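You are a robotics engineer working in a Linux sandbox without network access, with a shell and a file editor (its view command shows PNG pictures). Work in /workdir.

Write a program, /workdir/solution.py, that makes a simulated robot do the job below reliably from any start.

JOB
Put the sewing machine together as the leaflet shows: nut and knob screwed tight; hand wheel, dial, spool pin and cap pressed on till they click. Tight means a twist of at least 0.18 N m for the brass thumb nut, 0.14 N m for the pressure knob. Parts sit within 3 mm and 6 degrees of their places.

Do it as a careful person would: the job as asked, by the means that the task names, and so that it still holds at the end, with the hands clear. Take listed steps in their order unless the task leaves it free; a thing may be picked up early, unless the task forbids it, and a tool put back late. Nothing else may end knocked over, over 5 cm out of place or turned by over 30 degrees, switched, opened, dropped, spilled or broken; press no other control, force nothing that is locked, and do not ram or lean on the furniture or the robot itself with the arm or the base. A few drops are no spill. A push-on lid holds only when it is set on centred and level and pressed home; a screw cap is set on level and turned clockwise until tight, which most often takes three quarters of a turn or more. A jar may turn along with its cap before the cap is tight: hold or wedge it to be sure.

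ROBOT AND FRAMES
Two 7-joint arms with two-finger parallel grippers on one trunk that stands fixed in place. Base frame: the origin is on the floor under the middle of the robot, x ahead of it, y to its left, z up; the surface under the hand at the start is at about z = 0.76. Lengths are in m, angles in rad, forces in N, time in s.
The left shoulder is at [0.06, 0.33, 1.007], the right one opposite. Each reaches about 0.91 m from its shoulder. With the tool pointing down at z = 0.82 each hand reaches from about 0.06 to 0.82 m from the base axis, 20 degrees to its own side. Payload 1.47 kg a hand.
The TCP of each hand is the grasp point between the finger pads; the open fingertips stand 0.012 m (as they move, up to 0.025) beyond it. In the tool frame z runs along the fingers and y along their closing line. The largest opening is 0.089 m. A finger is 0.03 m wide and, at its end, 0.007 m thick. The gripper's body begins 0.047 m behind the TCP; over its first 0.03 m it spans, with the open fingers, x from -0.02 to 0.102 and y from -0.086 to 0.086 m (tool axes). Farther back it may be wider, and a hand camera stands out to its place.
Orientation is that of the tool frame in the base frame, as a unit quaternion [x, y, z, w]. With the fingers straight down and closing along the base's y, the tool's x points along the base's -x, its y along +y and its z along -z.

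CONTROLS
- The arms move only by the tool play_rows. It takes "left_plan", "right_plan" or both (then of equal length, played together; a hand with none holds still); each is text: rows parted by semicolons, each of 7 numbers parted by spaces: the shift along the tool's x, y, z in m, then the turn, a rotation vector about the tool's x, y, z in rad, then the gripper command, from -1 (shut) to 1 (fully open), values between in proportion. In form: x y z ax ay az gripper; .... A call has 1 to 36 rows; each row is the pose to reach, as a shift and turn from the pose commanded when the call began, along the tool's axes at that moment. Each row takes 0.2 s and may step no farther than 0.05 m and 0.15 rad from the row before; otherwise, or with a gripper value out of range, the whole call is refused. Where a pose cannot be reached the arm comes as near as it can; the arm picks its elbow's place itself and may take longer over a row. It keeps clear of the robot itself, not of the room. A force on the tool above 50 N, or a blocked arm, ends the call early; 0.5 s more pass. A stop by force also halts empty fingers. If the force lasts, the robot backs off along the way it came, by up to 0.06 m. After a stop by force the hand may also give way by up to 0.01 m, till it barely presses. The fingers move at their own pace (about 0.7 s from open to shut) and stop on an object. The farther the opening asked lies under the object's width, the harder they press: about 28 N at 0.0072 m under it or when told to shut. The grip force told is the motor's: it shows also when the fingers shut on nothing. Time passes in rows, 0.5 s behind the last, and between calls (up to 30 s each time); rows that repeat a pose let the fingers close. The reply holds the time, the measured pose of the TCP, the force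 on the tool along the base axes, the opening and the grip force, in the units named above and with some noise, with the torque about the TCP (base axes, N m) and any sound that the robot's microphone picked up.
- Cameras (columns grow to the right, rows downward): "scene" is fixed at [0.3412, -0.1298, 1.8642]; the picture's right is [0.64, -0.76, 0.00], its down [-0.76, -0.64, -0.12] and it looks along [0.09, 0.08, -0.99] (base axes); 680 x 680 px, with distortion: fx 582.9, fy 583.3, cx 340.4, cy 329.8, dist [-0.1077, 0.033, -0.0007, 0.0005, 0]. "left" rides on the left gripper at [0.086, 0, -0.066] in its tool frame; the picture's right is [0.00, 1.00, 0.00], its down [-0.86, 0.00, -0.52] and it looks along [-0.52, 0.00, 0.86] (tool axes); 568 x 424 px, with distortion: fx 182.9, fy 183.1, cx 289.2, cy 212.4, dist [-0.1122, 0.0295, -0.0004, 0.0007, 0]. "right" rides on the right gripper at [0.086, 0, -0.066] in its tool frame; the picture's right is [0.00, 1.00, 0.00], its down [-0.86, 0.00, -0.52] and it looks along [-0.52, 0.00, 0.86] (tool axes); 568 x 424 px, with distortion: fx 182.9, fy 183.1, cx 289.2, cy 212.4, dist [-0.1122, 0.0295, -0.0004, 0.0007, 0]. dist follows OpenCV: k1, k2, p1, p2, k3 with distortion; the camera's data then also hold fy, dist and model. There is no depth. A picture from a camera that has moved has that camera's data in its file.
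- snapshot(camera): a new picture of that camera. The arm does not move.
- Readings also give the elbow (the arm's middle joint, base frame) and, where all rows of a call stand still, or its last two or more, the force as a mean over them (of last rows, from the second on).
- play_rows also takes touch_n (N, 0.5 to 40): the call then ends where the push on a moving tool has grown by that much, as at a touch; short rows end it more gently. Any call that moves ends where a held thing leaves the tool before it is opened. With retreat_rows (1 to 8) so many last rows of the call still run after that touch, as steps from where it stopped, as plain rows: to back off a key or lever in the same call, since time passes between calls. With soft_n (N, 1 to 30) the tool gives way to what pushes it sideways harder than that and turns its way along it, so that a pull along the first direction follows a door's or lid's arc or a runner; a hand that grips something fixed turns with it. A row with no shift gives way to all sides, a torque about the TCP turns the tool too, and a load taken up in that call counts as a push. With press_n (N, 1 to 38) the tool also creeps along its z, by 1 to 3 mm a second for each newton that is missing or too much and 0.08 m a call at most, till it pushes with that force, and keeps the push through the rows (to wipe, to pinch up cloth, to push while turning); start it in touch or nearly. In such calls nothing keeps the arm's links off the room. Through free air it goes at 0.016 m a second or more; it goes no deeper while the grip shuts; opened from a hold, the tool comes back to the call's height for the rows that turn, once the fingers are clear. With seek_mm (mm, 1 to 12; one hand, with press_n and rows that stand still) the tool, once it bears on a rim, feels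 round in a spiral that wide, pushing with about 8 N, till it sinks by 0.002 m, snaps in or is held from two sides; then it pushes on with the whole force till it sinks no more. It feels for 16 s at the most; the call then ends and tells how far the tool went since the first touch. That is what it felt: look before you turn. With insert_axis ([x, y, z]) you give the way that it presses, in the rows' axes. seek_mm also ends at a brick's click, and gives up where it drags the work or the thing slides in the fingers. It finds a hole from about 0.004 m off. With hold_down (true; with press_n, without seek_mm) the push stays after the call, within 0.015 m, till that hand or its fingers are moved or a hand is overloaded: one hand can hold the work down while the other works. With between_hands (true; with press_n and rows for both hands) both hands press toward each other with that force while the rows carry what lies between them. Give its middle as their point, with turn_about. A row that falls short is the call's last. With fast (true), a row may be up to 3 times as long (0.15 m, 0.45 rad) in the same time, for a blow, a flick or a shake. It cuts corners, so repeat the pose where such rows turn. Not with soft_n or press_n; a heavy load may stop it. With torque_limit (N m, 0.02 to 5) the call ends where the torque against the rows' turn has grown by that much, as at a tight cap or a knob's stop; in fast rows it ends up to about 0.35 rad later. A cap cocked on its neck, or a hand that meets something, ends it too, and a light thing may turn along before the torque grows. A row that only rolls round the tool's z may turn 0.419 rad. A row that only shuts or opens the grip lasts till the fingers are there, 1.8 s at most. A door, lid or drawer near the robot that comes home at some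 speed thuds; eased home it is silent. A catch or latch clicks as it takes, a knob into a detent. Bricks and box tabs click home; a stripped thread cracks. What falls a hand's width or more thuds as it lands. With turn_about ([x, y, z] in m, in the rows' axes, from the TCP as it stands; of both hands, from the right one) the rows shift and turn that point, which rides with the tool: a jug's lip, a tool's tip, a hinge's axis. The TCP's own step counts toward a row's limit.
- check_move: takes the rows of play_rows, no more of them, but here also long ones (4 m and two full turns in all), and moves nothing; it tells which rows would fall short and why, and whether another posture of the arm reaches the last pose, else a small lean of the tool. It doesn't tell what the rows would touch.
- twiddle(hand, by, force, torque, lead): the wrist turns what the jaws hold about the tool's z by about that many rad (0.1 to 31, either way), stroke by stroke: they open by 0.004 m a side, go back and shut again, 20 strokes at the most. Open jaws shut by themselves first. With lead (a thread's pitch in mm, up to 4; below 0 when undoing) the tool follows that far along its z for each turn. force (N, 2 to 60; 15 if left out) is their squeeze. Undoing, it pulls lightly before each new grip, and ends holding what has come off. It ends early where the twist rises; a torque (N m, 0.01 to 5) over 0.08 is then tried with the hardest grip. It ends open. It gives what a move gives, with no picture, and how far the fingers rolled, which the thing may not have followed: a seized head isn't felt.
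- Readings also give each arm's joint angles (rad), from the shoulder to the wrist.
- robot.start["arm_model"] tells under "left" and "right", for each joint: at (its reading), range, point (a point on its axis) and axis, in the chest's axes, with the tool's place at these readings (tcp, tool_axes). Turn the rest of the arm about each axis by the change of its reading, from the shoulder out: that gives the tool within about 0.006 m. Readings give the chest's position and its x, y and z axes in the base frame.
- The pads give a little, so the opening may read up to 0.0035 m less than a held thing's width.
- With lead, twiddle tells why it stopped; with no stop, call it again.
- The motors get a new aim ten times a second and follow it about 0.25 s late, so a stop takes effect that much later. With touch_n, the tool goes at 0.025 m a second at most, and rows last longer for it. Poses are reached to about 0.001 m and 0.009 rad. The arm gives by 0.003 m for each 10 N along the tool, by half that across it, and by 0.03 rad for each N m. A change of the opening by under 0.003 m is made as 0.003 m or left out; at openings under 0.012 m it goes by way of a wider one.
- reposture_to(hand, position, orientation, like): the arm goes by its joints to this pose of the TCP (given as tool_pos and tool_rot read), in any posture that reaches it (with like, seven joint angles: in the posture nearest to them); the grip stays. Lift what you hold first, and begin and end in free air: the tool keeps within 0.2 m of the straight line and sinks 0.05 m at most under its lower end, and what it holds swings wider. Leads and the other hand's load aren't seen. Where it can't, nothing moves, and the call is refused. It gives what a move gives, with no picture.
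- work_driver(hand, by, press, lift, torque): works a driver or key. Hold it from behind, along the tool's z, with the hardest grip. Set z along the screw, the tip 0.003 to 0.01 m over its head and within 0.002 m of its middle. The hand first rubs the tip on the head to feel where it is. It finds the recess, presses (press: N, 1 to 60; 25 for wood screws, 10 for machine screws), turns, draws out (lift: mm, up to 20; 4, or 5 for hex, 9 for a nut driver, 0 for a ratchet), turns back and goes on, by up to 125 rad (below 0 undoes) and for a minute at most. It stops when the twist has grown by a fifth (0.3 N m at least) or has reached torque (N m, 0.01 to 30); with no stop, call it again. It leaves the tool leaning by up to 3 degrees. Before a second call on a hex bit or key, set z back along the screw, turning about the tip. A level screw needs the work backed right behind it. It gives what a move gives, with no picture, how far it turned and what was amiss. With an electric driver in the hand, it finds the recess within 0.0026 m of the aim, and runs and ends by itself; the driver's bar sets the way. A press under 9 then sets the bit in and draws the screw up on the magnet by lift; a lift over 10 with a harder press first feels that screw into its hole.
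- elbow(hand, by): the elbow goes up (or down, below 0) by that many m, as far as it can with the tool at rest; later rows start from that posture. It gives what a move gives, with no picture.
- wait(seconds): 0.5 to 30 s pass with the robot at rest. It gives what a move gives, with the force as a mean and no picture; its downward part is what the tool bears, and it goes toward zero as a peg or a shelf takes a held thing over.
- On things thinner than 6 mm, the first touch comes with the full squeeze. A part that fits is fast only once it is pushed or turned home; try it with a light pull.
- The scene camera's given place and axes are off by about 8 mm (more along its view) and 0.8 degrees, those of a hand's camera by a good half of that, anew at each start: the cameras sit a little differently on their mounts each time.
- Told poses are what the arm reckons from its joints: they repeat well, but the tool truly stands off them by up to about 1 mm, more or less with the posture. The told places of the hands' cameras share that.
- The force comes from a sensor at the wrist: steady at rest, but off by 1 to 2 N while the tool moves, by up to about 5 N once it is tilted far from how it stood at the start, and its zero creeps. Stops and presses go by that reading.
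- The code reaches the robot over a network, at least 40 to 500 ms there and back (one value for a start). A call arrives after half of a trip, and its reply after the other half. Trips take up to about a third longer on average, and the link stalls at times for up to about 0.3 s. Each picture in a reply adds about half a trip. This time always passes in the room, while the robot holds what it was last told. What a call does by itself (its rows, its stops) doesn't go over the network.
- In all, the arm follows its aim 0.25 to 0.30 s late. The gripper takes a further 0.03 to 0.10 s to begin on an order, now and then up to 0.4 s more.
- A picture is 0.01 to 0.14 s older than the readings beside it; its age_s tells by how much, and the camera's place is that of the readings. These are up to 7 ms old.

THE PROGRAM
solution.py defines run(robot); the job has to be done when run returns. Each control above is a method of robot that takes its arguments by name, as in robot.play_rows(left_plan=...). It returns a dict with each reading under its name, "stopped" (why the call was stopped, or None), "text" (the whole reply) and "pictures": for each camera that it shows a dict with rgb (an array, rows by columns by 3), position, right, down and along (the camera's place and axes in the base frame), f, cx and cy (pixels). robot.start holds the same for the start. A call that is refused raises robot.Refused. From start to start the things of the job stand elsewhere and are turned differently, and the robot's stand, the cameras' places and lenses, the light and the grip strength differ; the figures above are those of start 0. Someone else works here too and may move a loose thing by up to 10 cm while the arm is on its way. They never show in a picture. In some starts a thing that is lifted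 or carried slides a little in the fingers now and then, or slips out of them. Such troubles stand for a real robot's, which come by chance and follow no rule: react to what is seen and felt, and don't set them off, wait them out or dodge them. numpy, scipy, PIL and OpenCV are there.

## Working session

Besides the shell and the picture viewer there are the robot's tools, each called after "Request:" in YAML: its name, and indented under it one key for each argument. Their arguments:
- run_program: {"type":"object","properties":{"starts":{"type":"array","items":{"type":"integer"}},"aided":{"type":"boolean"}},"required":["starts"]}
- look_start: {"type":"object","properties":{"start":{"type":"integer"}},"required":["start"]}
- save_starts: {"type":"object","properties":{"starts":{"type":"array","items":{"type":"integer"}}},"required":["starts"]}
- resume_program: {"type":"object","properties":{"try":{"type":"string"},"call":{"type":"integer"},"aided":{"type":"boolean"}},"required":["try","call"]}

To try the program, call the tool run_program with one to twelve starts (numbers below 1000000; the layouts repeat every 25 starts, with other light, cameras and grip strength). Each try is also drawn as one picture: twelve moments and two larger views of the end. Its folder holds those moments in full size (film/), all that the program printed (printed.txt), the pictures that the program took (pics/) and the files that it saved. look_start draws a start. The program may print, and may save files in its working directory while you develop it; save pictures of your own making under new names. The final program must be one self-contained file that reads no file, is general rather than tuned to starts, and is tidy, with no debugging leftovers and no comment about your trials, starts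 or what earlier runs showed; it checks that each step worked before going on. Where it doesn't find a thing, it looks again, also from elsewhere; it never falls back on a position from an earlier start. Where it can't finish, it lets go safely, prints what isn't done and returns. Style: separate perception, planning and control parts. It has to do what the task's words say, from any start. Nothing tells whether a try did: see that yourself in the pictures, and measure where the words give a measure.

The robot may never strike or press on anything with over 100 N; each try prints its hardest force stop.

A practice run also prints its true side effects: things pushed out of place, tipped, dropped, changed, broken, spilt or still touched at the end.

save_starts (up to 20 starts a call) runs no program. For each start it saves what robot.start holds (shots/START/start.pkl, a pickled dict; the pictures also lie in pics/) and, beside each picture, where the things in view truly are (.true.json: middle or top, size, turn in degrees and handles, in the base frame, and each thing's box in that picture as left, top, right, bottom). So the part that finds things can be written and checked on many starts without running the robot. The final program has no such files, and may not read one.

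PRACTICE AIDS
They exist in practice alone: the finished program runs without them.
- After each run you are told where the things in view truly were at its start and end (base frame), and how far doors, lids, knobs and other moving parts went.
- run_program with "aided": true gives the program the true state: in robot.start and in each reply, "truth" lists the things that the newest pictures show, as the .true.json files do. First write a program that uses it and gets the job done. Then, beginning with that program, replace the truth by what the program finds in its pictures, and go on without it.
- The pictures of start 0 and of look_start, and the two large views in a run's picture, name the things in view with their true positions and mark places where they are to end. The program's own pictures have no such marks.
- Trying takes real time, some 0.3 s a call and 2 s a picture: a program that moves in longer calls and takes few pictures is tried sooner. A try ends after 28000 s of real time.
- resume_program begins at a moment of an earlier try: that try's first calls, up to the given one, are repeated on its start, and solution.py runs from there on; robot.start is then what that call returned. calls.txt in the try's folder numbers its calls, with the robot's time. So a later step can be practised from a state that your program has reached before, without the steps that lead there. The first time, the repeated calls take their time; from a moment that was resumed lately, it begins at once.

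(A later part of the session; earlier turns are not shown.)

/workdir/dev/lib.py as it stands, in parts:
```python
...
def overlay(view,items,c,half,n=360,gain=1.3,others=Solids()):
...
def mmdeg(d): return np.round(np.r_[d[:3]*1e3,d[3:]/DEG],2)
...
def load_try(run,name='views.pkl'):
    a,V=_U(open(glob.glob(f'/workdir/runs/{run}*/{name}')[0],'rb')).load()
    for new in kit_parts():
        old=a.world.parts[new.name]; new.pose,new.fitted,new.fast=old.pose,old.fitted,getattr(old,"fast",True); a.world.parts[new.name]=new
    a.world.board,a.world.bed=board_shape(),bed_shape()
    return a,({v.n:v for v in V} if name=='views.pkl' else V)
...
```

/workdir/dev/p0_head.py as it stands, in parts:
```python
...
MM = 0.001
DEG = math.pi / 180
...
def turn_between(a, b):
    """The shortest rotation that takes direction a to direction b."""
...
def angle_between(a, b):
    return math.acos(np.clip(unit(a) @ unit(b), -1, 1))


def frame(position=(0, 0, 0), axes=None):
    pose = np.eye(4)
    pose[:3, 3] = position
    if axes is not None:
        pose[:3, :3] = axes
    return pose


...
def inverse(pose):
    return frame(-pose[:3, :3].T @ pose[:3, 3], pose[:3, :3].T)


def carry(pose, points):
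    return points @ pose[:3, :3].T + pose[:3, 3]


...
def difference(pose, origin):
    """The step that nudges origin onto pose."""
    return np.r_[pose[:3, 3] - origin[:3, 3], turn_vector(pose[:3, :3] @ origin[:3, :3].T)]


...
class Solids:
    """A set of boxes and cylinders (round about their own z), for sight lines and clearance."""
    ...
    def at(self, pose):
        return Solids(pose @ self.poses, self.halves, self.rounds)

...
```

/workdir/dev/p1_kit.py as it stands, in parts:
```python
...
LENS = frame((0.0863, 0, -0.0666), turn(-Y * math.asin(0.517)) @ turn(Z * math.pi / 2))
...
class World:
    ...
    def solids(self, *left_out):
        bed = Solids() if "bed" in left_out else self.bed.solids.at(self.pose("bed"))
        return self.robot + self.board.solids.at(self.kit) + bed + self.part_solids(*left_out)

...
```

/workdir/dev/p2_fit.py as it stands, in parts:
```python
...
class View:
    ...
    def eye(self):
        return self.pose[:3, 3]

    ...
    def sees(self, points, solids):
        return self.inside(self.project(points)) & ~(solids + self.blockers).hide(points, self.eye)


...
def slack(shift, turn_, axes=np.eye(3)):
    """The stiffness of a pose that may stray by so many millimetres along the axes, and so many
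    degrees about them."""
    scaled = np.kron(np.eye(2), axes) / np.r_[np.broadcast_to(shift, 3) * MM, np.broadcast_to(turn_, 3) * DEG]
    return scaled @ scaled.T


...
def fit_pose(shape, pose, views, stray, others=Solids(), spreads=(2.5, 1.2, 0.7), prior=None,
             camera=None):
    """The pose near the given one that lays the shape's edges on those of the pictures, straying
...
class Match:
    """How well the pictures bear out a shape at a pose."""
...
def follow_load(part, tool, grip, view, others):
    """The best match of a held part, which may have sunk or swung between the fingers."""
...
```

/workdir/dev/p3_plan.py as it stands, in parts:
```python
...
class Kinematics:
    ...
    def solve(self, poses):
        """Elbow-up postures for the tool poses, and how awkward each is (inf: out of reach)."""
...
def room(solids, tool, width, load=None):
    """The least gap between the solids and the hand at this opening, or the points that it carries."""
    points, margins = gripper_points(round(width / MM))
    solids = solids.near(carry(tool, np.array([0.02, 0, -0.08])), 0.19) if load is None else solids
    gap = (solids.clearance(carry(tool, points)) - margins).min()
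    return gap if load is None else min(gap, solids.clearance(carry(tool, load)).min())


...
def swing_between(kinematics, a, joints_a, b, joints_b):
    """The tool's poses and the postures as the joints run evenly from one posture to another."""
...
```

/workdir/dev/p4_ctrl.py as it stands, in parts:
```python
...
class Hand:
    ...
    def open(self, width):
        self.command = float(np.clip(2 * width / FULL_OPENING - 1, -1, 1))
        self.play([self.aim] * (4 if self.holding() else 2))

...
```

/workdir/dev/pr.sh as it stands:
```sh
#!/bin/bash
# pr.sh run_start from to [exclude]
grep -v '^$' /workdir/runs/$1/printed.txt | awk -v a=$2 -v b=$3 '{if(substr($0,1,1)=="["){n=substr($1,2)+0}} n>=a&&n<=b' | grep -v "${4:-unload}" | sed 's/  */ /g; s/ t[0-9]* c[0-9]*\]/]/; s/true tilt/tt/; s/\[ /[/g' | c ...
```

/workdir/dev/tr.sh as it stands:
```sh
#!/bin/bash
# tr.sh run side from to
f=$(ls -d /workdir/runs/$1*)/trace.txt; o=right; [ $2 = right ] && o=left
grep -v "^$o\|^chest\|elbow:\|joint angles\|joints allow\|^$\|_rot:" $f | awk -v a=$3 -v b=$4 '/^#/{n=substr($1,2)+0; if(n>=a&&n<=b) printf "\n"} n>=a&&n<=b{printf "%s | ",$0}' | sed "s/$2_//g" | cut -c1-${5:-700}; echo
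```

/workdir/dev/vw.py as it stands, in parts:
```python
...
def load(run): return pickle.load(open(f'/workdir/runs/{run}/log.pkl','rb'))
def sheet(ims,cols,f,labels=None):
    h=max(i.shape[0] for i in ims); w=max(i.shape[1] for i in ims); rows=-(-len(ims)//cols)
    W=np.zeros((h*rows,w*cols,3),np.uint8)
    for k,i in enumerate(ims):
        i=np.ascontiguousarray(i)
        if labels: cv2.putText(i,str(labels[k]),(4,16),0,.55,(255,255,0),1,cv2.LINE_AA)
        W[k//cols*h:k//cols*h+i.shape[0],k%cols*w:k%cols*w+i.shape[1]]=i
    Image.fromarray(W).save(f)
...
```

```bash
cd /workdir; dev/pr.sh 019_start51 0 56 zzz | head -24; echo; dev/pr.sh 019_start69 0 999 | grep -n "TROUBLE\|=====\|plan" | cut -c1-110 | tail -22; cat > /tmp/t22.py <<'E'
exec(open('/workdir/dev/lib.py').read())
a,V=load_try('019_start51'); w=a.world
c=np.array([.268,.33,.764])
vs=[v for v in V.values() if v.sees(c[None],w.solids()).all() and np.linalg.norm(v.eye-c)<.35]
print([v.n for v in vs])
ims=[cv2.resize(v.rgb,(426,318)) for v in vs[:3]]+[overlay(v,[],c,.07,318,2.0) for v in vs[:4]]
im=np.concatenate([np.concatenate(ims[:3],1)[:,:1272],np.concatenate(ims[3:],1)],0); cv2.imwrite('/tmp/a.png',im[...,::-1])
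E
OMP_NUM_THREADS=1 python /tmp/t22.py
```

```text
[15] cal0 right [454.41 101.06 767.98] [1.4 2.1 5.8 -0. -0.3 0.5]
[20] cal1 right [454.4 101. 769.1 0.2 0.1 -0.5] [1.3 2.7 4.8 -0. -0.2 0.5] 0.79 0.95 [118.67 117.23 105.69]
[24] elbow 0.03 [0.82 -0.74 -0.24 2.76 -0.18 1.12 0.73] [0.4 0.1 0. -0.2 0.1 -0. ] None 64.5
[31] elbow 0.01 [0.07 -0.65 -0.23 2.1 -0.14 1.68 1.45] [-0.3 0.1 -0.2 -0. 0.1 -0.3] None 77.9
[43] cal0 left [455.07 99. 769.8 ] [-0.5 0.2 -0.6 -0.1 0. 0. ]
[48] cal1 left [455.1 99. 769.4 0. 0.1 -0.1] [-0.5 -0. -0.2 -0.1 -0. 0.1] 0.63 0.96 [132.66 131.1 117.74]
[56] rack needle plate 0.13 1951.26 [-1.8 1.3 4.9 0.4 1.6 0.9]
[56] rack machine arm 0.73 1571.45 [-0.4 -0.1 0.7 -0.5 0.4 0.3]
[56] rack top cover 0.85 2306.94 [0.1 -0.5 -0.2 0. 0.4 0.1]
[56] rack needle bar 0.7 352.45 [-3. 1.6 -1. 1. -0.9 -3.7]
[56] rack spool pin 0.68 357.57 [1.6 1.6 -1.3 0.4 -0.8 -0.6]
[56] rack tension dial 0.66 551.3 [-1.4 -0.6 -1.1 -2.8 -0.1 0.8]
[56] rack hand wheel 0.63 1401.17 [0.5 2.5 -0.1 0.5 4. 1. ]
[56] rack felt pad 0.68 560.51 [1.7 -0.2 -0.7 0.4 -1.4 -5. ]
[56] stock needle plate [True] [0.71] at [664.2 361.8 774.6] tilt 5.0 ERR [-1.8 1.8 1.6] tt 6
[56] stock cotton reel [True] [] False
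[56] stock brass thumb nut [True] [] False
[56] stock bobbin case [True] [] False
[56] stock spool cap [True] [0.73] at [331.7 -36.1 774.5] tilt 0.0 ERR [-1.3 1.9 -0.5] tt 0
[56] stock pressure knob [True] [] False
[56] stock feed dog [True] [] False
[56] stock lower bobbin [True] [0.76] at [521.2 476.4 766.4] tilt 0.0 ERR [-0.8 1.4 0.4] tt 0
[56] stock winder bobbin [True] [] False
[56] stock cotton reel [True, False] [0.62] at [341.8 -221.7 787.2] tilt 0.0 ERR [-3.2 0.3 -1.8] tt 0

243:[479] ===== tension dial
246:[486] plan left True False 1.21 [-20.87 0. 16.4 ] [-0. -90. -0.]
274:[525] ===== hand wheel
277:[529] plan right True False 0.34 [10.46 0. 10.55] [0. 90. 0.]
309:[572] ===== winder bobbin
312:[578] plan left True False 1.48 [0.88 0. 29.85] [0. -7.5 0. ]
326:[600] ===== felt pad
329:[604] plan right True False 1.68 [-0.01 0. 22.87] [0. 0. 0.]
344:[628] ===== cotton reel
347:[632] plan right True False 0.09 [0. 0. 32.99] [0. 0. 0.]
361:[654] ===== spool cap
364:[668] plan right True False 5.21 [-2.14 0. 32.23] [0. 22.5 0. ]
400:[727] plan right False False 13.0 [-5.31 0. 32.6 ] [0. 15. 0.]
405:[737] TROUBLE spool cap the right hand has no clear way
408:[748] TROUBLE spool cap there is no way to hold it
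411:[754] TROUBLE spool cap there is no way to hold it
414:[761] TROUBLE spool cap there is no way to hold it
417:[770] TROUBLE spool cap there is no way to hold it
420:[780] TROUBLE spool cap there is no way to hold it
423:[788] TROUBLE spool cap there is no way to hold it
428: transfer, final = self.plan(part, shunned, in_place)
430: File "solution.py", line 2230, in plan
[41, 50, 52, 58, 60, 69, 73, 92, 97, 100, 108, 110, 115, 123, 125, 130, 138, 140, 145]
```

View /tmp/a.png

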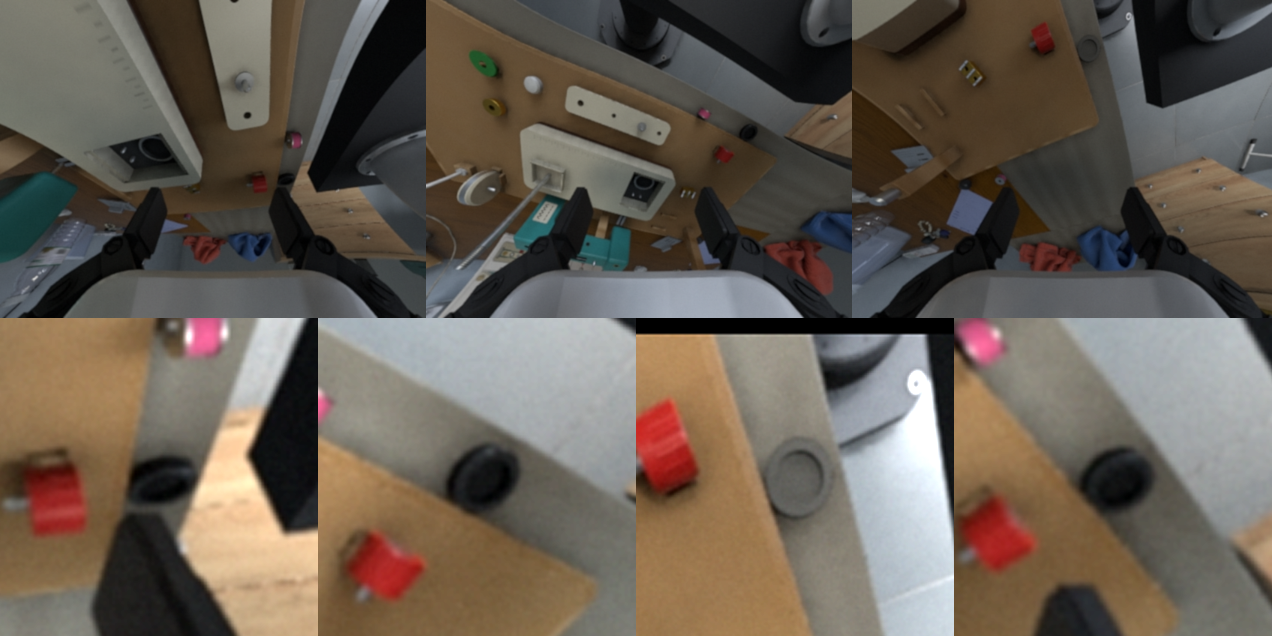

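```bash
cd /workdir; cat > /tmp/t23.py <<'E'
exec(open('/workdir/dev/lib.py').read())
a,V=load_try('019_start51'); w=a.world
for p in w.parts.values(): p.pose=None if p.rack is None else w.kit@p.rack
vs=[v for v in V.values() if 32<v.n<45]
print([(v.n,v.side,(v.eye*1e3).round().tolist()) for v in vs])
ims=[overlay(v,[(w.bed,w.kit)],carry(w.kit,np.array([0,.05,.04])),.11,400,1.3,w.solids('bed')) for v in vs]
sheet(ims,3,'/tmp/a.png')
cam=a.hands[0].camera; print(mmdeg(difference(cam.mount,np.eye(4))),cam.base[:3,3]/MM)
for v in vs: m=Match(w.bed,w.kit,[v],w.solids('bed')); print(v.n,round(m.edges,2),round(m.length))
allv=[v for v in V.values() if v.side=='left' and 32<v.n]
pose=fit_pose(w.bed,w.kit,allv[:22],slack((5,5,.02),(.02,.02,2)),w.solids('bed'),(3,2,1.2,.8,.7),camera=cam)
print(mmdeg(difference(pose,w.kit)),mmdeg(difference(cam.mount,np.eye(4))),Match(w.bed,pose,vs,w.solids('bed')).edges)
E
OMP_NUM_THREADS=1 python /tmp/t23.py; grep -h "cal1" runs/019*/printed.txt | cut -c1-150
```

```text
[(33, 'left', [487.0, 234.0, 1035.0]), (35, 'left', [446.0, 214.0, 951.0]), (37, 'left', [539.0, 164.0, 927.0]), (39, 'left', [447.0, 71.0, 928.0]), (41, 'left', [340.0, 101.0, 896.0]), (43, 'left', [340.0, 224.0, 895.0])]
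[-0.49 -0.04 -0.25 -0.14 -0.01  0.07] [-0.65  2.03 -0.26]
33 0.62 1262
35 0.68 1463
37 0.66 1394
39 0.58 1122
41 0.68 887
43 0.57 1011
[ 0.12  0.02  0.01 -0.07  0.03  0.58] [-0.73 -0.12 -0.36 -0.16  0.05 -0.01] 0.7820880956663104
[21 t59 c9] cal1 right [504.7 -49.5 769.9   0.    0.1  -0.1] [ 1.6  4.4  8.9  0.2 -0.  -0. ] 0.84 0.97 [112.47 109.93 101.59]
[50 t130 c16] cal1 left [504.7 -48.8 768.8  -0.1   0.   -0.1] [-3.1  1.9  1.1 -0.5 -0.1  0.2] 0.85 0.99 [119.77 122.86 117.2 ]
[21 t53 c9] cal1 right [454.6 -49.8 769.6  -0.    0.   -0. ] [ 1.7  0.2 -4.9 -0.3  0.2 -0. ] 0.87 0.93 [157.19 147.79 123.99]
[49 t113 c16] cal1 left [453.9 -50.6 769.4  -0.1   0.   -0.2] [ 0.9 -0.7  1.3  0.5  0.1  0.2] 0.78 0.97 [171.56 159.07 129.89]
[20 t56 c8] cal1 right [454.4 101.  769.1   0.2   0.1  -0.5] [ 1.3  2.7  4.8 -0.  -0.2  0.5] 0.79 0.95 [118.67 117.23 105.69]
[48 t117 c14] cal1 left [455.1  99.  769.4   0.    0.1  -0.1] [-0.5 -0.  -0.2 -0.1 -0.   0.1] 0.63 0.96 [132.66 131.1  117.74]
[21 t60 c9] cal1 right [555.1  99.6 769.7  -0.1   0.1  -0.1] [-1.5  0.5  3.3  0.1 -0.2  0.1] 0.81 0.98 [151.63 157.31 153.01]
[48 t119 c15] cal1 left [555.  100.  769.1  -0.2  -0.1   0. ] [ 0.7 -0.5  1.4  0.  -0.1 -0.1] 0.79 0.99 [158.42 165.44 163.65]
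[21 t57 c8] cal1 right [ 555.2 -100.3  769.1   -0.1   -0.1   -0.2] [-1.3  2.9  2.3 -0.4  0.3  0.3] 0.89 0.98 [107.44 108.13  99.53]
[50 t122 c15] cal1 left [ 554.4 -102.2  769.7   -0.1   -0.2   -0.2] [-4.  -5.6  3.5 -0.4 -0.5  0.3] 0.84 0.98 [145.07 155.8  148.46]
```

View /tmp/a.png

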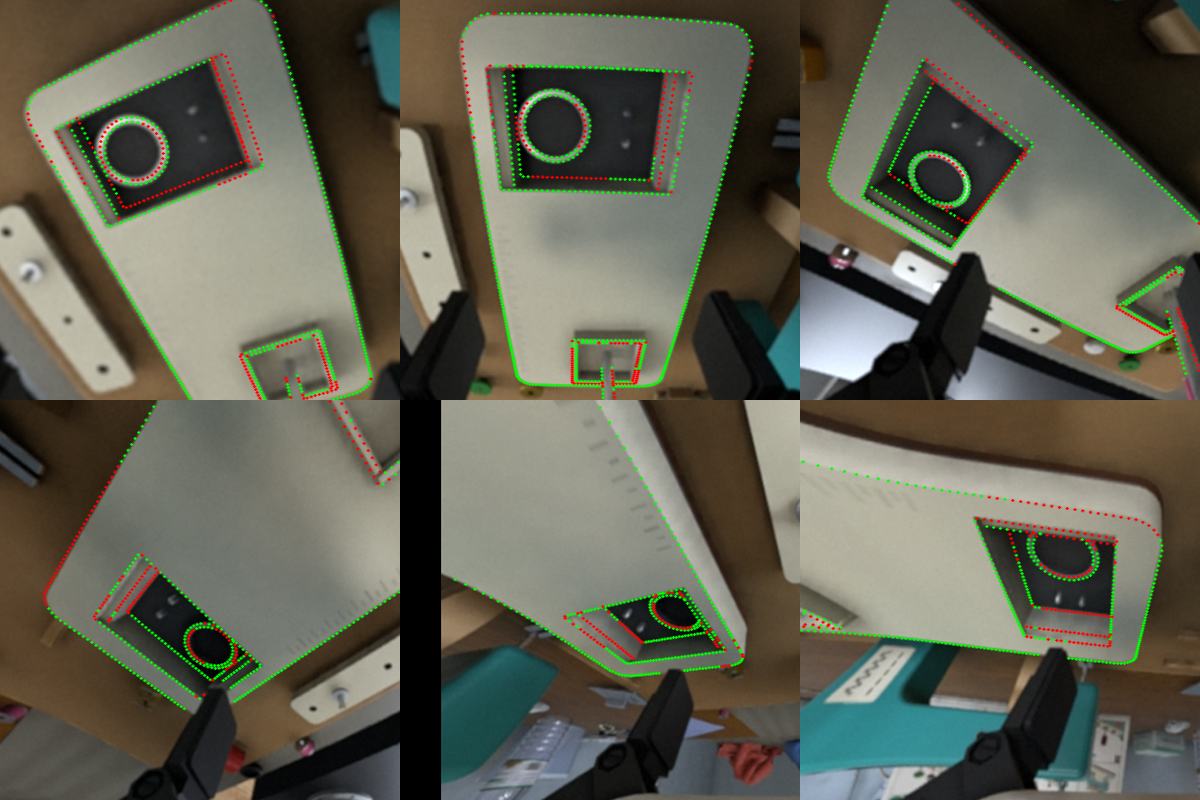

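```bash
cd /workdir; dev/pr.sh 019_start69 655 748 'unload' 200 | grep -v "refresh" | awk '!/press/ || NR%3==0'; dev/tr.sh 019_start50 right 506 511 330; cat > /tmp/t24.py <<'E'
exec(open('/workdir/dev/lib.py').read())
a,V=load_try('019_start50'); w=a.world
vs=[v for v in V.values() if 500<v.n<533]
print([v.n for v in vs])
c=np.array([.566,-.275,.806])
ims=[overlay(v,[],c if v.n<527 else np.array([.466,-.175,.9]),.07,300,1.4) for v in vs]
sheet(ims,4,'/tmp/a.png')
E
OMP_NUM_THREADS=1 python /tmp/t24.py
```

```text
[668] examine spool cap 3 0.8 0.74 0.98 658.83 at [379.1 -180.5 772.3] tilt 34.9 ERR [1.1 -0.5 0.3] tt 35
[668] misplacement spool cap [-189.65 -48.08 -216.02] 35.08
[668] plan right True False 5.21 [-2.14 0. 32.23] [0. 22.5 0. ]
[671] hover 0.72 204.73 [-0.2 -0.3 -0. -0. -0. -0. ] at [378.9 -180.7 772.3] tilt 34.9 ERR [0.9 -0.7 0.3] tt 35
[675] shut 23.0 24.1 [-0.18 -0.07 0.55] [0.1 -0.4 0.9 0.4 0.1 0.1] 27.8
[676] gripped 0.77 206.74 [0. 0.1 -0. 0. -0.7 0. ] at [378.9 -181. 772.2] tilt 35.7 ERR [0.9 0. 0.2] tt 35
[678] load 23.0 0.72 211.87 [0. -0. -0.4 0. -0.6 0. ] at [378.5 -181.2 806.9] tilt 36.2 ERR [0.5 -0.2 0.9] tt 35
[681] load 23.8 0.73 211.82 [-1. -0. 1.7 -0. 1.7 -0. ] at [568.5 -133.9 1008.1] tilt 1.9 ERR [-0.5 0.1 -1.9] tt 2
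[681] machine machine arm 0.71 1575.76 [0.2 0.3 -0.1 -0. 0. -0. ]
[683] felt True 8.45 [1.3 0.3 8.4 -0. -0.2 -0. ] [-0.4 0.1 1.3]
[684] felt True 8.45 [0.9 0. 8.4 -0. -0.3 -0. ] [0. -0.1 1.7]
[685] seek 7.75 [1.2 0.1 7.7 0.1 -0.1 1. ] [-0.38 -0.14 8.31] None
[686] felt True 7.05 [1.1 0.5 7. 0.1 -0.5 -0.1] [0. -0.1 2.6]
[687] seek 1.65 [4.5 3.3 1.6 0.2 0. -0.1] [-0.07 -0.09 7.91] stopped in row 12 (right hand): it sank and bears again, or is held from two sides; the commanded pose is now the measured one
[688] felt True 1.15 [5.1 3.7 1.1 0.2 0. -0.1] [0.9 -0.3 2.4]
[689] seated (np.float64(0.478551946873676), np.float64(201.52496835828555), array([3.1, 3.4, 1.7, -3.8, 15.8, -0.1]), 'at [573.6 -128.5 989.8] tilt 16.4 ERR [-0.4 -0.5 -2.2] tt 27')
[690] press 1.0 0.44 -0.15 [-0.8 -0.5 0.2 -0. -0. 0.1] [-0.11 0.44 0.44] 
[693] press 4.0 3.69 0.45 [-0.2 -0.1 -0.4 0.2 -0.2 -0. ] [0.17 0.06 3.69] 
[696] press 7.0 5.47 1.24 [0.9 -0.3 -1.2 0.2 -0.5 -0. ] [0.57 0.51 5.47] 
[699] press 10.0 7.46 2.54 [1.1 -0.1 -2.5 0.2 -0.6 -0. ] [1.29 0.3 7.46] 
[702] press 13.0 9.55 3.34 [1.9 0.2 -3.3 0.2 -0.8 -0. ] [1.63 0.25 9.55] 
[705] press 16.0 11.29 5.04 [1.7 0.6 -5. 0.4 -0.9 0. ] [2.43 0.5 11.28] 
[720] examine spool cap 3 0.16 0.0 0.0 0.0 at [574.3 -127.9 987.3] tilt 0.0 ERR [-96.7 -45.9 212.3] tt 180
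[727] examine spool cap 3 0.63 0.5 0.9 599.12 at [671.1 -82. 777.8] tilt 15.9 ERR [0.1 0. 2.8] tt 180
[727] misplacement spool cap [102.31 50.4 -210.53] 15.79
[727] plan right False False 13.0 [-5.31 0. 32.6 ] [0. 15. 0.]
[730] hover 0.57 194.91 [-0.1 -0.8 0. 0. -0. -0. ] at [671. -82.7 777.8] tilt 15.9 ERR [0. -0.7 2.8] tt 180
[734] shut 24.1 24.1 [-0.63 -0.06 0.26] [0.3 0.1 0.2 0. -0.2 0.3] 27.7
[735] gripped 0.19 181.14 [0.1 0.1 -0. -0.7 -0.8 -0.2] at [671.3 -82.7 777.8] tilt 15.2 ERR [0.3 -0.7 2.8] tt 180
[737] load 23.8 0.26 199.74 [-4.1 -0.1 0.7 -0.2 -23.4 -0.1] at [671.8 -81. 811. ] tilt 38.9 ERR [-0.2 1. 1. ] tt 180
[737] TROUBLE spool cap the right hand has no clear way
[748] examine spool cap 3 0.8 0.77 0.93 396.03 at [671.2 -81.6 775.2] tilt 179.2 ERR [0.2 0.4 0.2] tt 180
[748] misplacement spool cap [102.45 50.77 -213.16] 179.31
[748] TROUBLE spool cap there is no way to hold it

#506 play_rows {'plan': '2 rows .. 0.00000 0.00000 0.00000 0.00000 0.00000 0.00000 0.93258'} | t: 1388.9 | tool_pos: [0.5044, -0.2517, 0.846] | force: [-2.1, 0.1, 1.1] | mean force: [-2.19, -0.07, 0.74] | torque: [0.0, -0.22, -0.01] | grip_width: 0.086 | grasp_force: 0.3 | 
#507 play_rows {'plan': '19 rows .. 0.02163 0.04639 -0.00413 0.00130 -0.00041 1.83178 0.93258'} | t: 1393.7 | tool_pos: [0.5533, -0.2693, 0.8494] | force: [-1.1, -0.3, -0.3] | torque: [0.06, -0.18, 0.02] | grip_width: 0.086 | grasp_force: 0.0 | 
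#508 play_rows {'plan': '7 rows .. 0.01174 -0.00840 0.00057 0.00006 -0.00036 0.52518 0.93258'} | t: 1395.7 | tool_pos: [0.5663, -0.2753, 0.8492] | force: [-1.0, -0.1, -0.5] | torque: [0.03, -0.16, 0.02] | grip_width: 0.086 | grasp_force: 0.0 | 
#509 snapshot {'camera': 'right'} | 
#510 play_rows {'plan': '3 rows .. -0.00010 0.00000 -0.03000 0.00000 0.00000 0.00000 0.93258'} | t: 1397.1 | tool_pos: [0.5657, -0.2755, 0.8796] | force: [-1.0, -0.2, -0.7] | torque: [0.05, -0.15, 0.03] | grip_width: 0.086 | grasp_force: 0.1 | 
#511 play_rows {'plan': '5 rows .. -0.05162 0.00045 0.01484 0.00226 0.00328 -0.00293 0.93258'} | t: 1398.9 | tool_pos: [0.5659, -0.2235, 0.8645] | force: [-0.8, -0.3, -0.4] | torque: [0.06, -0.13, 0.01] | grip_width: 0.086 | grasp_force: 0.0 | 

[503, 505, 509, 512, 514, 516, 519, 524, 526, 529, 532]
```

View /tmp/a.png

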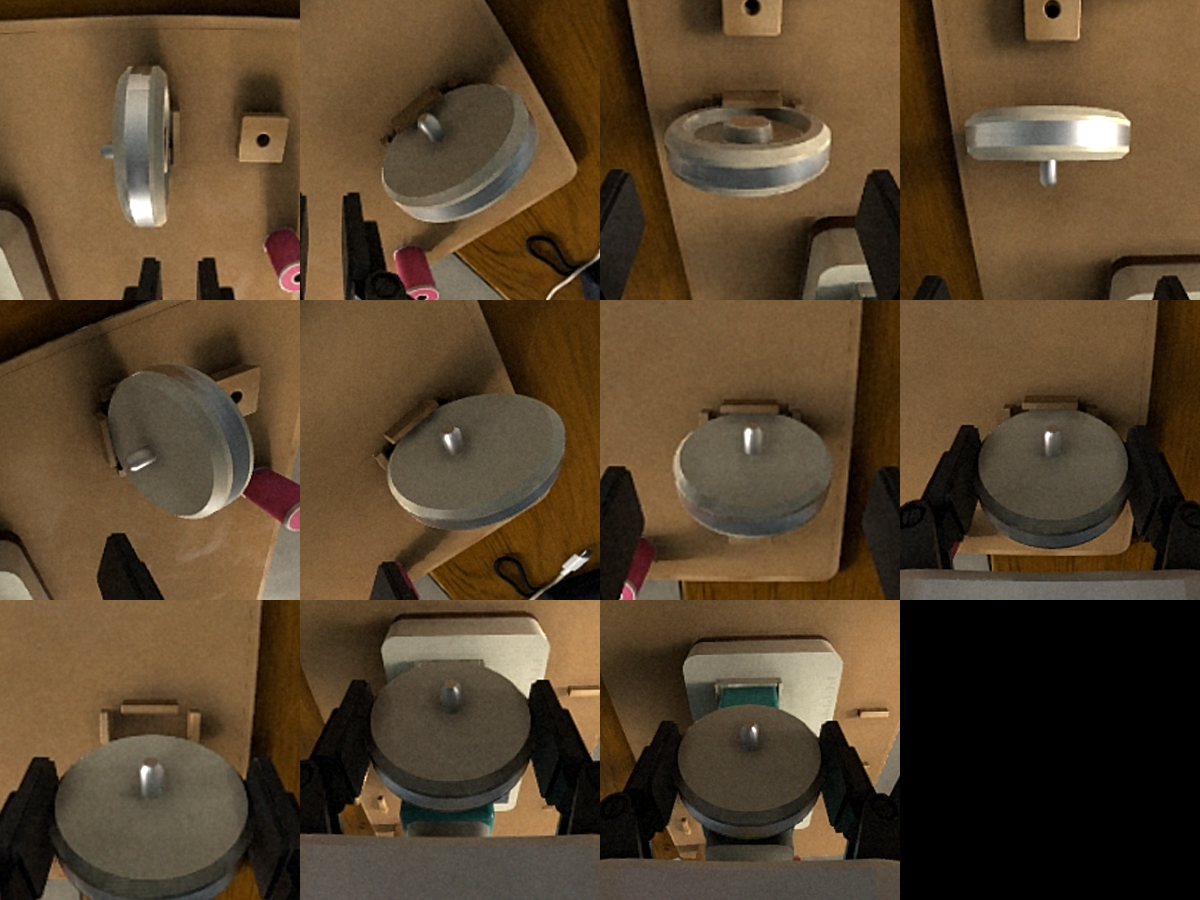

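```bash
cd /workdir; cat > /tmp/t25.py <<'E'
exec(open('/workdir/dev/lib.py').read())
a,V=load_try('019_start50'); w=a.world
p=w.parts['hand wheel']; S=p.shape.solids.at(w.kit@p.rack)
t0=V[505].pose@inverse(V[505].camera.mount)@inverse(LENS); t1=V[509].pose@inverse(V[509].camera.mount)@inverse(LENS)
K=a.hands[1].kinematics; j=K.solve(np.array([t0,t1]))[0]
P,_=swing_between(K,t0,j[0],t1,j[1]); print([round(room(S,q,.086)/MM) for q in ([t0]+P)[::5]])
NAME={'cotton reel':'pink cotton reel','lower bobbin':'pink bobbin','winder bobbin':'pink bobbin'}
for run in ['019_start50','019_start64','019_start69']:
    a,V=load_try(run); w=a.world; prev=None
    for n,v in V.items():
        if not v.load: prev=None; continue
        part=w.parts[v.load]; tool=v.camera.base@v.told@inverse(LENS); pose=tool@v.grip
        T=[t for t in v.truth if t['name']==NAME.get(v.load,v.load)]
        if not T: continue
        t=min(T,key=lambda t:np.linalg.norm(t['centre']-pose[:3,3]))
        old=Match(part.shape,pose,[v]); m=follow_load(part,tool,v.grip,v,Solids())
        e=lambda q:(carry(q,part.middle)-t['centre'])/MM
        ti=lambda q:angle_between(q[:3,2],Z)/DEG
        if part.radius<.07 and (m.evidence-old.evidence)/m.length>.035: print(run[-2:],n,v.load[:9],f'gain {(m.evidence-old.evidence)/m.length:.2f} g {old.grade:.2f}>{m.grade:.2f}',e(pose).round(1),e(m.pose).round(1),f'tilt {ti(pose):.0f} {ti(m.pose):.0f} true {t["tilt"]}',f'turn {np.linalg.norm(difference(m.pose,pose)[3:])/DEG:.1f}')
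E
OMP_NUM_THREADS=1 python /tmp/t25.py; for s in 64 69; do dev/pr.sh 019_start$s 0 999 | grep "TROUBLE\|seek\|short\|snap" | grep -v "cap" | cut -c1-130; done
```

```text
[-4, -2, 3, 8, 13, 17, 21, 24, 26, 28, 28, 28, 23, 17, 12, 10, 11, 13, 16]
50 74 bobbin ca gain 0.04 g 0.62>0.64 [-0.5 -1.   0.1] [-0.5 -1.   0.2] tilt 24 24 true 24 turn 0.9
50 82 bobbin ca gain 0.14 g 0.79>0.86 [-1.4  0.1 -1.4] [-1.3  0.1 -0.9] tilt 2 2 true 1 turn 1.0
50 109 feed dog gain 0.26 g 0.52>0.66 [ 0.9 -0.   1.4] [ 1.2 -0.   0.6] tilt 0 4 true 3 turn 3.8
50 133 lower bob gain 0.06 g 0.72>0.74 [-0.3  0.2  0.4] [-0.5  0.2  0.5] tilt 178 176 true 1 turn 1.7
50 135 lower bob gain 0.07 g 0.64>0.67 [-0.1  0.1  0.4] [-0.2  0.3  0.2] tilt 180 177 true 4 turn 2.9
50 162 needle pl gain 0.09 g 0.73>0.77 [-0.2  1.2  0.2] [0.5 0.9 1. ] tilt 0 1 true 1 turn 0.5
50 168 needle pl gain 0.17 g 0.70>0.81 [0.5 0.5 0.6] [-0.2  0.6  0.6] tilt 1 1 true 1 turn 1.4
50 261 brass thu gain 0.06 g 0.65>0.68 [-0.6  0.3  1.1] [-0.7  0.5  1.4] tilt 0 2 true 1 turn 2.5
50 289 brass thu gain 0.19 g 0.65>0.75 [-0.9  0.8  0.5] [-0.6  0.9  0.6] tilt 1 2 true 0 turn 1.8
50 330 pressure  gain 0.06 g 0.50>0.53 [-0.5  0.2 -0.2] [-0.6 -0.1 -0.2] tilt 0 1 true 1 turn 0.9
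50 355 pressure  gain 0.04 g 0.58>0.60 [ 0.4  0.9 -0.7] [ 0.3  1.1 -1.2] tilt 0 1 true 1 turn 0.6
50 401 needle ba gain 0.04 g 0.33>0.35 [ 0.1  1.3 12.6] [-0.4  1.9 12.9] tilt 0 1 true 0 turn 1.2
50 428 spool pin gain 0.10 g 0.35>0.39 [-0.4 -0.2 -0.4] [-1.1 -0.7 -1.3] tilt 0 2 true 0 turn 2.1
50 434 spool pin gain 0.04 g 0.40>0.42 [-1.3 -0.1 -0.3] [-2.1 -0.1 -1.1] tilt 1 2 true 1 turn 2.0
50 467 tension d gain 0.06 g 0.69>0.72 [-0.1  0.1  0.2] [-0.6  0.1  0.5] tilt 85 85 true 90 turn 0.4
50 469 tension d gain 0.04 g 0.71>0.73 [-0.6  0.8  1.3] [-1.   0.8  1.7] tilt 90 90 true 95 turn 0.8
50 475 tension d gain 0.08 g 0.71>0.75 [-1.3  0.1  1.1] [-1.5  0.1  0.9] tilt 88 86 true 91 turn 1.3
50 630 winder bo gain 0.07 g 0.74>0.77 [-1.3  1.  -0.7] [-1.2  0.9 -0.3] tilt 2 3 true 0 turn 1.4
50 686 cotton re gain 0.18 g 0.42>0.53 [ 0.1  1.1 -0.1] [0.2 1.8 1.2] tilt 0 3 true 0 turn 3.4
50 694 cotton re gain 0.06 g 0.51>0.54 [-1.   0.7  1.1] [-0.8  0.9  1.7] tilt 1 0 true 3 turn 0.7
64 78 bobbin ca gain 0.39 g 0.60>0.82 [-1.3 -0.1 -1. ] [-1.7 -0.1 -0.9] tilt 1 6 true 7 turn 4.8
64 105 feed dog gain 0.16 g 0.57>0.61 [-1.2 -0.2  0.2] [-1.6 -0.2 -0.7] tilt 24 28 true 23 turn 4.1
64 159 lower bob gain 0.08 g 0.54>0.58 [-0.3  0.4  0.7] [-0.3  0.5  0.6] tilt 0 2 true 0 turn 1.3
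64 194 needle pl gain 0.05 g 0.75>0.78 [-0.8  0.7  1.2] [-0.4  0.6  1.4] tilt 12 11 true 12 turn 2.0
64 215 needle pl gain 0.05 g 0.73>0.76 [ 0.6 -0.5  1.7] [ 0.3 -0.3  1.5] tilt 0 0 true 0 turn 0.4
64 219 needle pl gain 0.10 g 0.68>0.74 [ 0.3 -0.1  1.3] [ 0.7 -0.5  2.1] tilt 0 2 true 0 turn 2.1
64 377 needle ba gain 0.04 g 0.58>0.60 [-0.3  0.6 12.8] [-0.8  0.9 13. ] tilt 0 1 true 0 turn 0.8
64 384 needle ba gain 0.29 g 0.26>0.43 [ 1.2 -0.  13.4] [-15.3  -0.1  18.6] tilt 1 20 true 0 turn 21.1
64 408 spool pin gain 0.12 g 0.29>0.33 [-0.1 -0.4  0.8] [ 0.5 -0.1  1.2] tilt 0 2 true 0 turn 1.6
64 410 spool pin gain 0.07 g 0.33>0.38 [-0.5  0.1  0.5] [-0.5 -0.1  0.6] tilt 0 0 true 0 turn 0.4
64 413 spool pin gain 0.06 g 0.31>0.37 [-0.3 -0.4  0.2] [-0.2 -0.5  0.6] tilt 0 1 true 0 turn 0.4
64 457 tension d gain 0.05 g 0.61>0.64 [-0.2 -0.1  0.4] [ 0.3 -0.3  1. ] tilt 89 89 true 90 turn 0.5
64 459 tension d gain 0.11 g 0.38>0.43 [0.4 0.6 1.3] [0.4 0.6 1.7] tilt 91 89 true 92 turn 2.3
64 561 winder bo gain 0.07 g 0.71>0.74 [-0.9 -0.1  0.1] [-1.2 -0.2 -0.3] tilt 34 35 true 35 turn 1.1
64 563 winder bo gain 0.05 g 0.65>0.68 [-0.8 -0.7  0.5] [-0.5 -0.7  0.5] tilt 0 1 true 1 turn 0.7
64 569 winder bo gain 0.07 g 0.62>0.65 [ 0.2 -0.7 -0.3] [ 0.3 -0.7  0.1] tilt 1 1 true 0 turn 0.8
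64 601 felt pad gain 0.06 g 0.57>0.60 [ 0.4  1.  -1.3] [ 0.6  0.9 -1.3] tilt 179 179 true 2 turn 0.2
64 628 cotton re gain 0.04 g 0.69>0.71 [ 0.1 -0.4  0.5] [-0.2 -0.3  0.4] tilt 89 88 true 90 turn 1.0
64 631 cotton re gain 0.10 g 0.63>0.69 [-0.6 -0.   0.6] [-1.3 -0.  -0. ] tilt 12 14 true 166 turn 1.7
64 652 cotton re gain 0.14 g 0.65>0.73 [-0.9  0.1  0.3] [-0.8 -0.   0.9] tilt 1 0 true 180 turn 1.3
64 655 cotton re gain 0.08 g 0.72>0.77 [ 0.2 -1.1  0.8] [ 0.9 -0.9  0. ] tilt 0 2 true 179 turn 1.7
64 688 spool cap gain 0.06 g 0.68>0.71 [ 1.1 -0.2 -0.3] [ 0.8 -0.2  0.5] tilt 27 29 true 27 turn 2.0
64 691 spool cap gain 0.08 g 0.54>0.59 [ 0.1 -0.3  0.8] [-0.1 -0.5 -0.7] tilt 0 1 true 2 turn 1.5
69 73 bobbin ca gain 0.10 g 0.60>0.65 [ 0.1  1.  -1. ] [-0.3  0.9 -0.9] tilt 1 2 true 1 turn 2.2
69 78 bobbin ca gain 0.04 g 0.76>0.78 [-1.  -0.5 -1.1] [-1.1 -0.5 -1. ] tilt 0 0 true 0 turn 0.3
69 157 feed dog gain 0.05 g 0.60>0.63 [0.6 0.1 0.1] [0.8 0.1 0.4] tilt 0 1 true 1 turn 1.4
69 209 needle pl gain 0.09 g 0.76>0.80 [ 0.9 -0.5  0.3] [ 1.2 -0.5  0.3] tilt 0 1 true 1 turn 1.2
69 215 needle pl gain 0.11 g 0.73>0.80 [ 1.2  0.6 -0.6] [ 1.3  0.4 -0.5] tilt 3 1 true 0 turn 1.7
69 355 pressure  gain 0.04 g 0.59>0.60 [ 0.6 -0.5 -1.6] [ 0.7 -0.8 -1.6] tilt 0 0 true 1 turn 0.1
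69 450 spool pin gain 0.12 g 0.17>0.22 [ 0.8 -0.6  2.8] [ 0.2 -0.1  3.8] tilt 0 2 true 0 turn 1.5
69 452 spool pin gain 0.40 g 0.22>0.36 [1.  0.  3.3] [-0.4 -0.1 -2.4] tilt 1 8 true 1 turn 7.2
69 455 spool pin gain 0.26 g 0.22>0.31 [ 0.4 -0.2  2.5] [ 1.  -0.2  2.3] tilt 1 5 true 1 turn 5.5
69 496 tension d gain 0.14 g 0.60>0.66 [-0.1 -0.2 -1.1] [ 0.5 -0.1 -1.3] tilt 87 90 true 90 turn 2.9
69 498 tension d gain 0.15 g 0.21>0.29 [-0.5  0.3 -0.5] [-0.5  0.4  0.4] tilt 91 87 true 91 turn 3.6
69 539 hand whee gain 0.05 g 0.77>0.78 [0.7 0.4 0.4] [0.7 0.2 0.6] tilt 89 90 true 90 turn 0.3
69 588 winder bo gain 0.05 g 0.73>0.75 [ 1.2  0.5 -0.2] [1.1 0.5 0.1] tilt 1 2 true 0 turn 0.8
69 590 winder bo gain 0.06 g 0.74>0.77 [-0.1  0.4  0.9] [-0.  -0.1  0.3] tilt 1 1 true 2 turn 1.6
69 643 cotton re gain 0.06 g 0.64>0.68 [-0.6  1.   0.4] [-1.2  1.6 -0.5] tilt 1 1 true 0 turn 0.5
69 648 cotton re gain 0.08 g 0.60>0.64 [ 0.1  1.5 -0.5] [ 0.3  1.2 -0.4] tilt 0 1 true 2 turn 0.5
69 681 spool cap gain 0.08 g 0.67>0.73 [-0.1  0.2  0. ] [-0.5  0.1 -1.9] tilt 0 2 true 2 turn 1.7
69 689 spool cap gain 0.15 g 0.38>0.46 [ 0.3 -0.2 -2.7] [-1.9 -0.8 -5.8] tilt 0 19 true 27 turn 18.7
69 737 spool cap gain 0.15 g 0.18>0.26 [-0.6 -0.8  2.8] [-0.2  1.   1. ] tilt 16 39 true 180 turn 23.4
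[76] seek -0.3 [-2.9 0.2 -0.3 -0.1 -1.4 1. ] [-1.39 -0.05 6.7 ] stopped in row 12 (left hand): it sank and bears again, or is held
[172] TROUBLE needle plate the left hand has no clear way
[425] press 12.0 15.08 1.32 [-0.1 -0.4 -1.3 0.1 -0.3 -0.1] [-4.9 -4.45 15.12] snap
[463] seek 0.7 [-0.7 1. 2.9 -0.1 1.9 -0.5] [-4.86 1.06 0.99] stopped in row 12 (left hand): it sank and bears again, or is held fr
[474] press 9.0 14.11 3.16 [3.2 0.2 0.3 0.2 0.5 -0.3] [-14.13 4.61 5.53] snap
[491] TROUBLE hand wheel it has moved
[532] press 17.0 18.84 5.54 [0.9 5.5 -0.2 -1. 0.4 0. ] [-8.49 -18.62 5.03] snap
[567] seek -1.22 [-0.6 -0. -1.2 -0.4 -0.4 -0.2] [-0.33 0.28 4.1 ] stopped in row 12 (left hand): it sank and bears again, or is he
[695] seek -0.53 [-1.2 -0.6 -0.5 -0. 0.2 0.1] [-0.44 -0.32 6. ] stopped in row 12 (right hand): it sank and bears again, or is hel
[697] press 0.0 0.0 0.0 [0. 0. 0. 0. 0. 0.] [0. 0. 0.] snap
[117] TROUBLE feed dog it was not found
[213] seek 0.68 [-1.2 1.2 0.7 -0.3 -2.4 -0.2] [-0.69 0.97 5.07] stopped in row 12 (left hand): it sank and bears again, or is held
[295] seek 6.15 [-0.9 -0.4 6.1 -0.2 0.2 -0.1] [-3.13 -0.5 4.13] stopped in row 9 (right hand): it sank and bears again, or is held
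[335] TROUBLE pressure knob it slipped out of the fingers
[466] press 11.0 14.96 1.18 [-0.2 -0.3 -1.2 0.1 -0.2 0. ] [-4.95 -2.2 14.94] snap
[502] seek 2.19 [-2.2 0.7 1.9 1.2 2. -0.4] [-5.7 2.39 0.39] stopped in row 11 (left hand): it sank and bears again, or is held fro
[514] press 10.0 14.51 2.98 [3. 0.1 0.5 0.3 0.6 -0.2] [-14.43 7.03 5.02] snap
[545] seek -0.19 [0.8 0.2 1.7 -1.4 4.7 0.5] [0.17 -6.6 -1.52] None
[561] press 14.0 15.89 2.53 [0.2 2.5 -0.4 -0.4 0.3 -0.4] [-3.57 -15.82 1.21] snap
[685] seek 7.75 [1.2 0.1 7.7 0.1 -0.1 1. ] [-0.38 -0.14 8.31] None
[687] seek 1.65 [4.5 3.3 1.6 0.2 0. -0.1] [-0.07 -0.09 7.91] stopped in row 12 (right hand): it sank and bears again, or is held f
```

```bash
cd /workdir; cat > /tmp/t26.py <<'E'
exec(open('/workdir/dev/lib.py').read())
import re
for run in ['019_start29','019_start50','019_start51','019_start64','019_start69']:
    txt=open(f'/workdir/runs/{run}/printed.txt').read(); n0=int(re.search(r'\[(\d+) t\d+ c\d+\] rack',txt).group(1))
    a,V=load_try(run); w=a.world; w.bed_shift=np.eye(4)
    for p in w.parts.values(): p.pose=None if p.rack is None else w.kit@p.rack
    for h in a.hands[::-1]:
        vs=[v for v in V.values() if v.side==h.side and 0<v.n<=n0]; cam=vs[0].camera; m0=cam.mount.copy()
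        level=frame(w.kit[:3,3],turn_between(w.kit[:3,2],Z)@w.kit[:3,:3])
        pose=fit_pose(w.bed,level,vs,slack((5,5,.02),(.01,.01,2)),w.solids('bed'),(3,2,1.2,.8,.7),camera=cam)
        print(run[-2:],h.side,len(vs),mmdeg(difference(pose,np.eye(4)))[2:],mmdeg(difference(pose,w.kit))[:2],mmdeg(difference(cam.mount,m0)),[round(Match(w.bed,pose,[v],w.solids('bed')).edges,2) for v in vs[5:]])
E
OMP_NUM_THREADS=1 python /tmp/t26.py | sed 's/np.float64//g'
```

```text
29 right 10 [769.88   0.01   0.01   0.07] [0.14 0.05] [-0.09 -0.1  -0.06 -0.    0.06 -0.1 ] [(0.91), (0.68), (0.48), (0.83), (0.81)]
29 left 10 [769.87  -0.02   0.01   0.01] [0.07 0.02] [-0.12 -0.24 -0.03 -0.08  0.04 -0.12] [(0.86), (0.81), 0.0, 0.0, (0.92)]
50 right 10 [769.61   0.01   0.01   0.06] [0.07 0.  ] [ 0.1   0.02  0.02  0.01 -0.03 -0.09] [(0.87), (0.83), (0.74), (0.87), (0.79)]
50 left 10 [769.61  -0.06   0.01  -0.1 ] [ 0.16 -0.01] [-0.17 -0.1  -0.02 -0.01  0.07 -0.1 ] [(0.8), (0.73), 0.0, 0.0, (0.8)]
51 right 10 [769.14   0.03   0.01  -0.09] [0.31 0.22] [-0.54 -0.19 -0.12  0.03  0.27 -0.32] [(0.72), (0.62), (0.27), (0.69), (0.68)]
51 left 10 [769.14  -0.     0.01  -0.06] [0.1 0.1] [ 0.32  0.07  0.04  0.06 -0.11 -0.04] [(0.78), (0.66), (0.91), 0.0, (0.83)]
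64 right 10 [769.75  -0.01   0.03  -0.03] [ 0.03 -0.04] [ 0.23  0.14 -0.01  0.03 -0.07 -0.09] [(0.81), (0.68), (0.77), (0.84), (0.78)]
64 left 10 [769.72  -0.06  -0.01   0.11] [0.05 0.04] [-0.19 -0.11 -0.1  -0.03  0.06 -0.09] [(0.88), (0.78), 0.0, (0.88), (0.68)]
69 right 10 [769.1   -0.03  -0.02  -0.04] [0.1 0.1] [-0.04 -0.13 -0.08 -0.03  0.04 -0.15] [(0.87), (0.58), (0.65), (0.8), (0.76)]
69 left 10 [769.09  -0.03  -0.03  -0.14] [0.02 0.1 ] [-0.1   0.24 -0.17  0.08  0.06 -0.07] [(0.84), (0.78), 0.0, 0.0, (0.86)]
```

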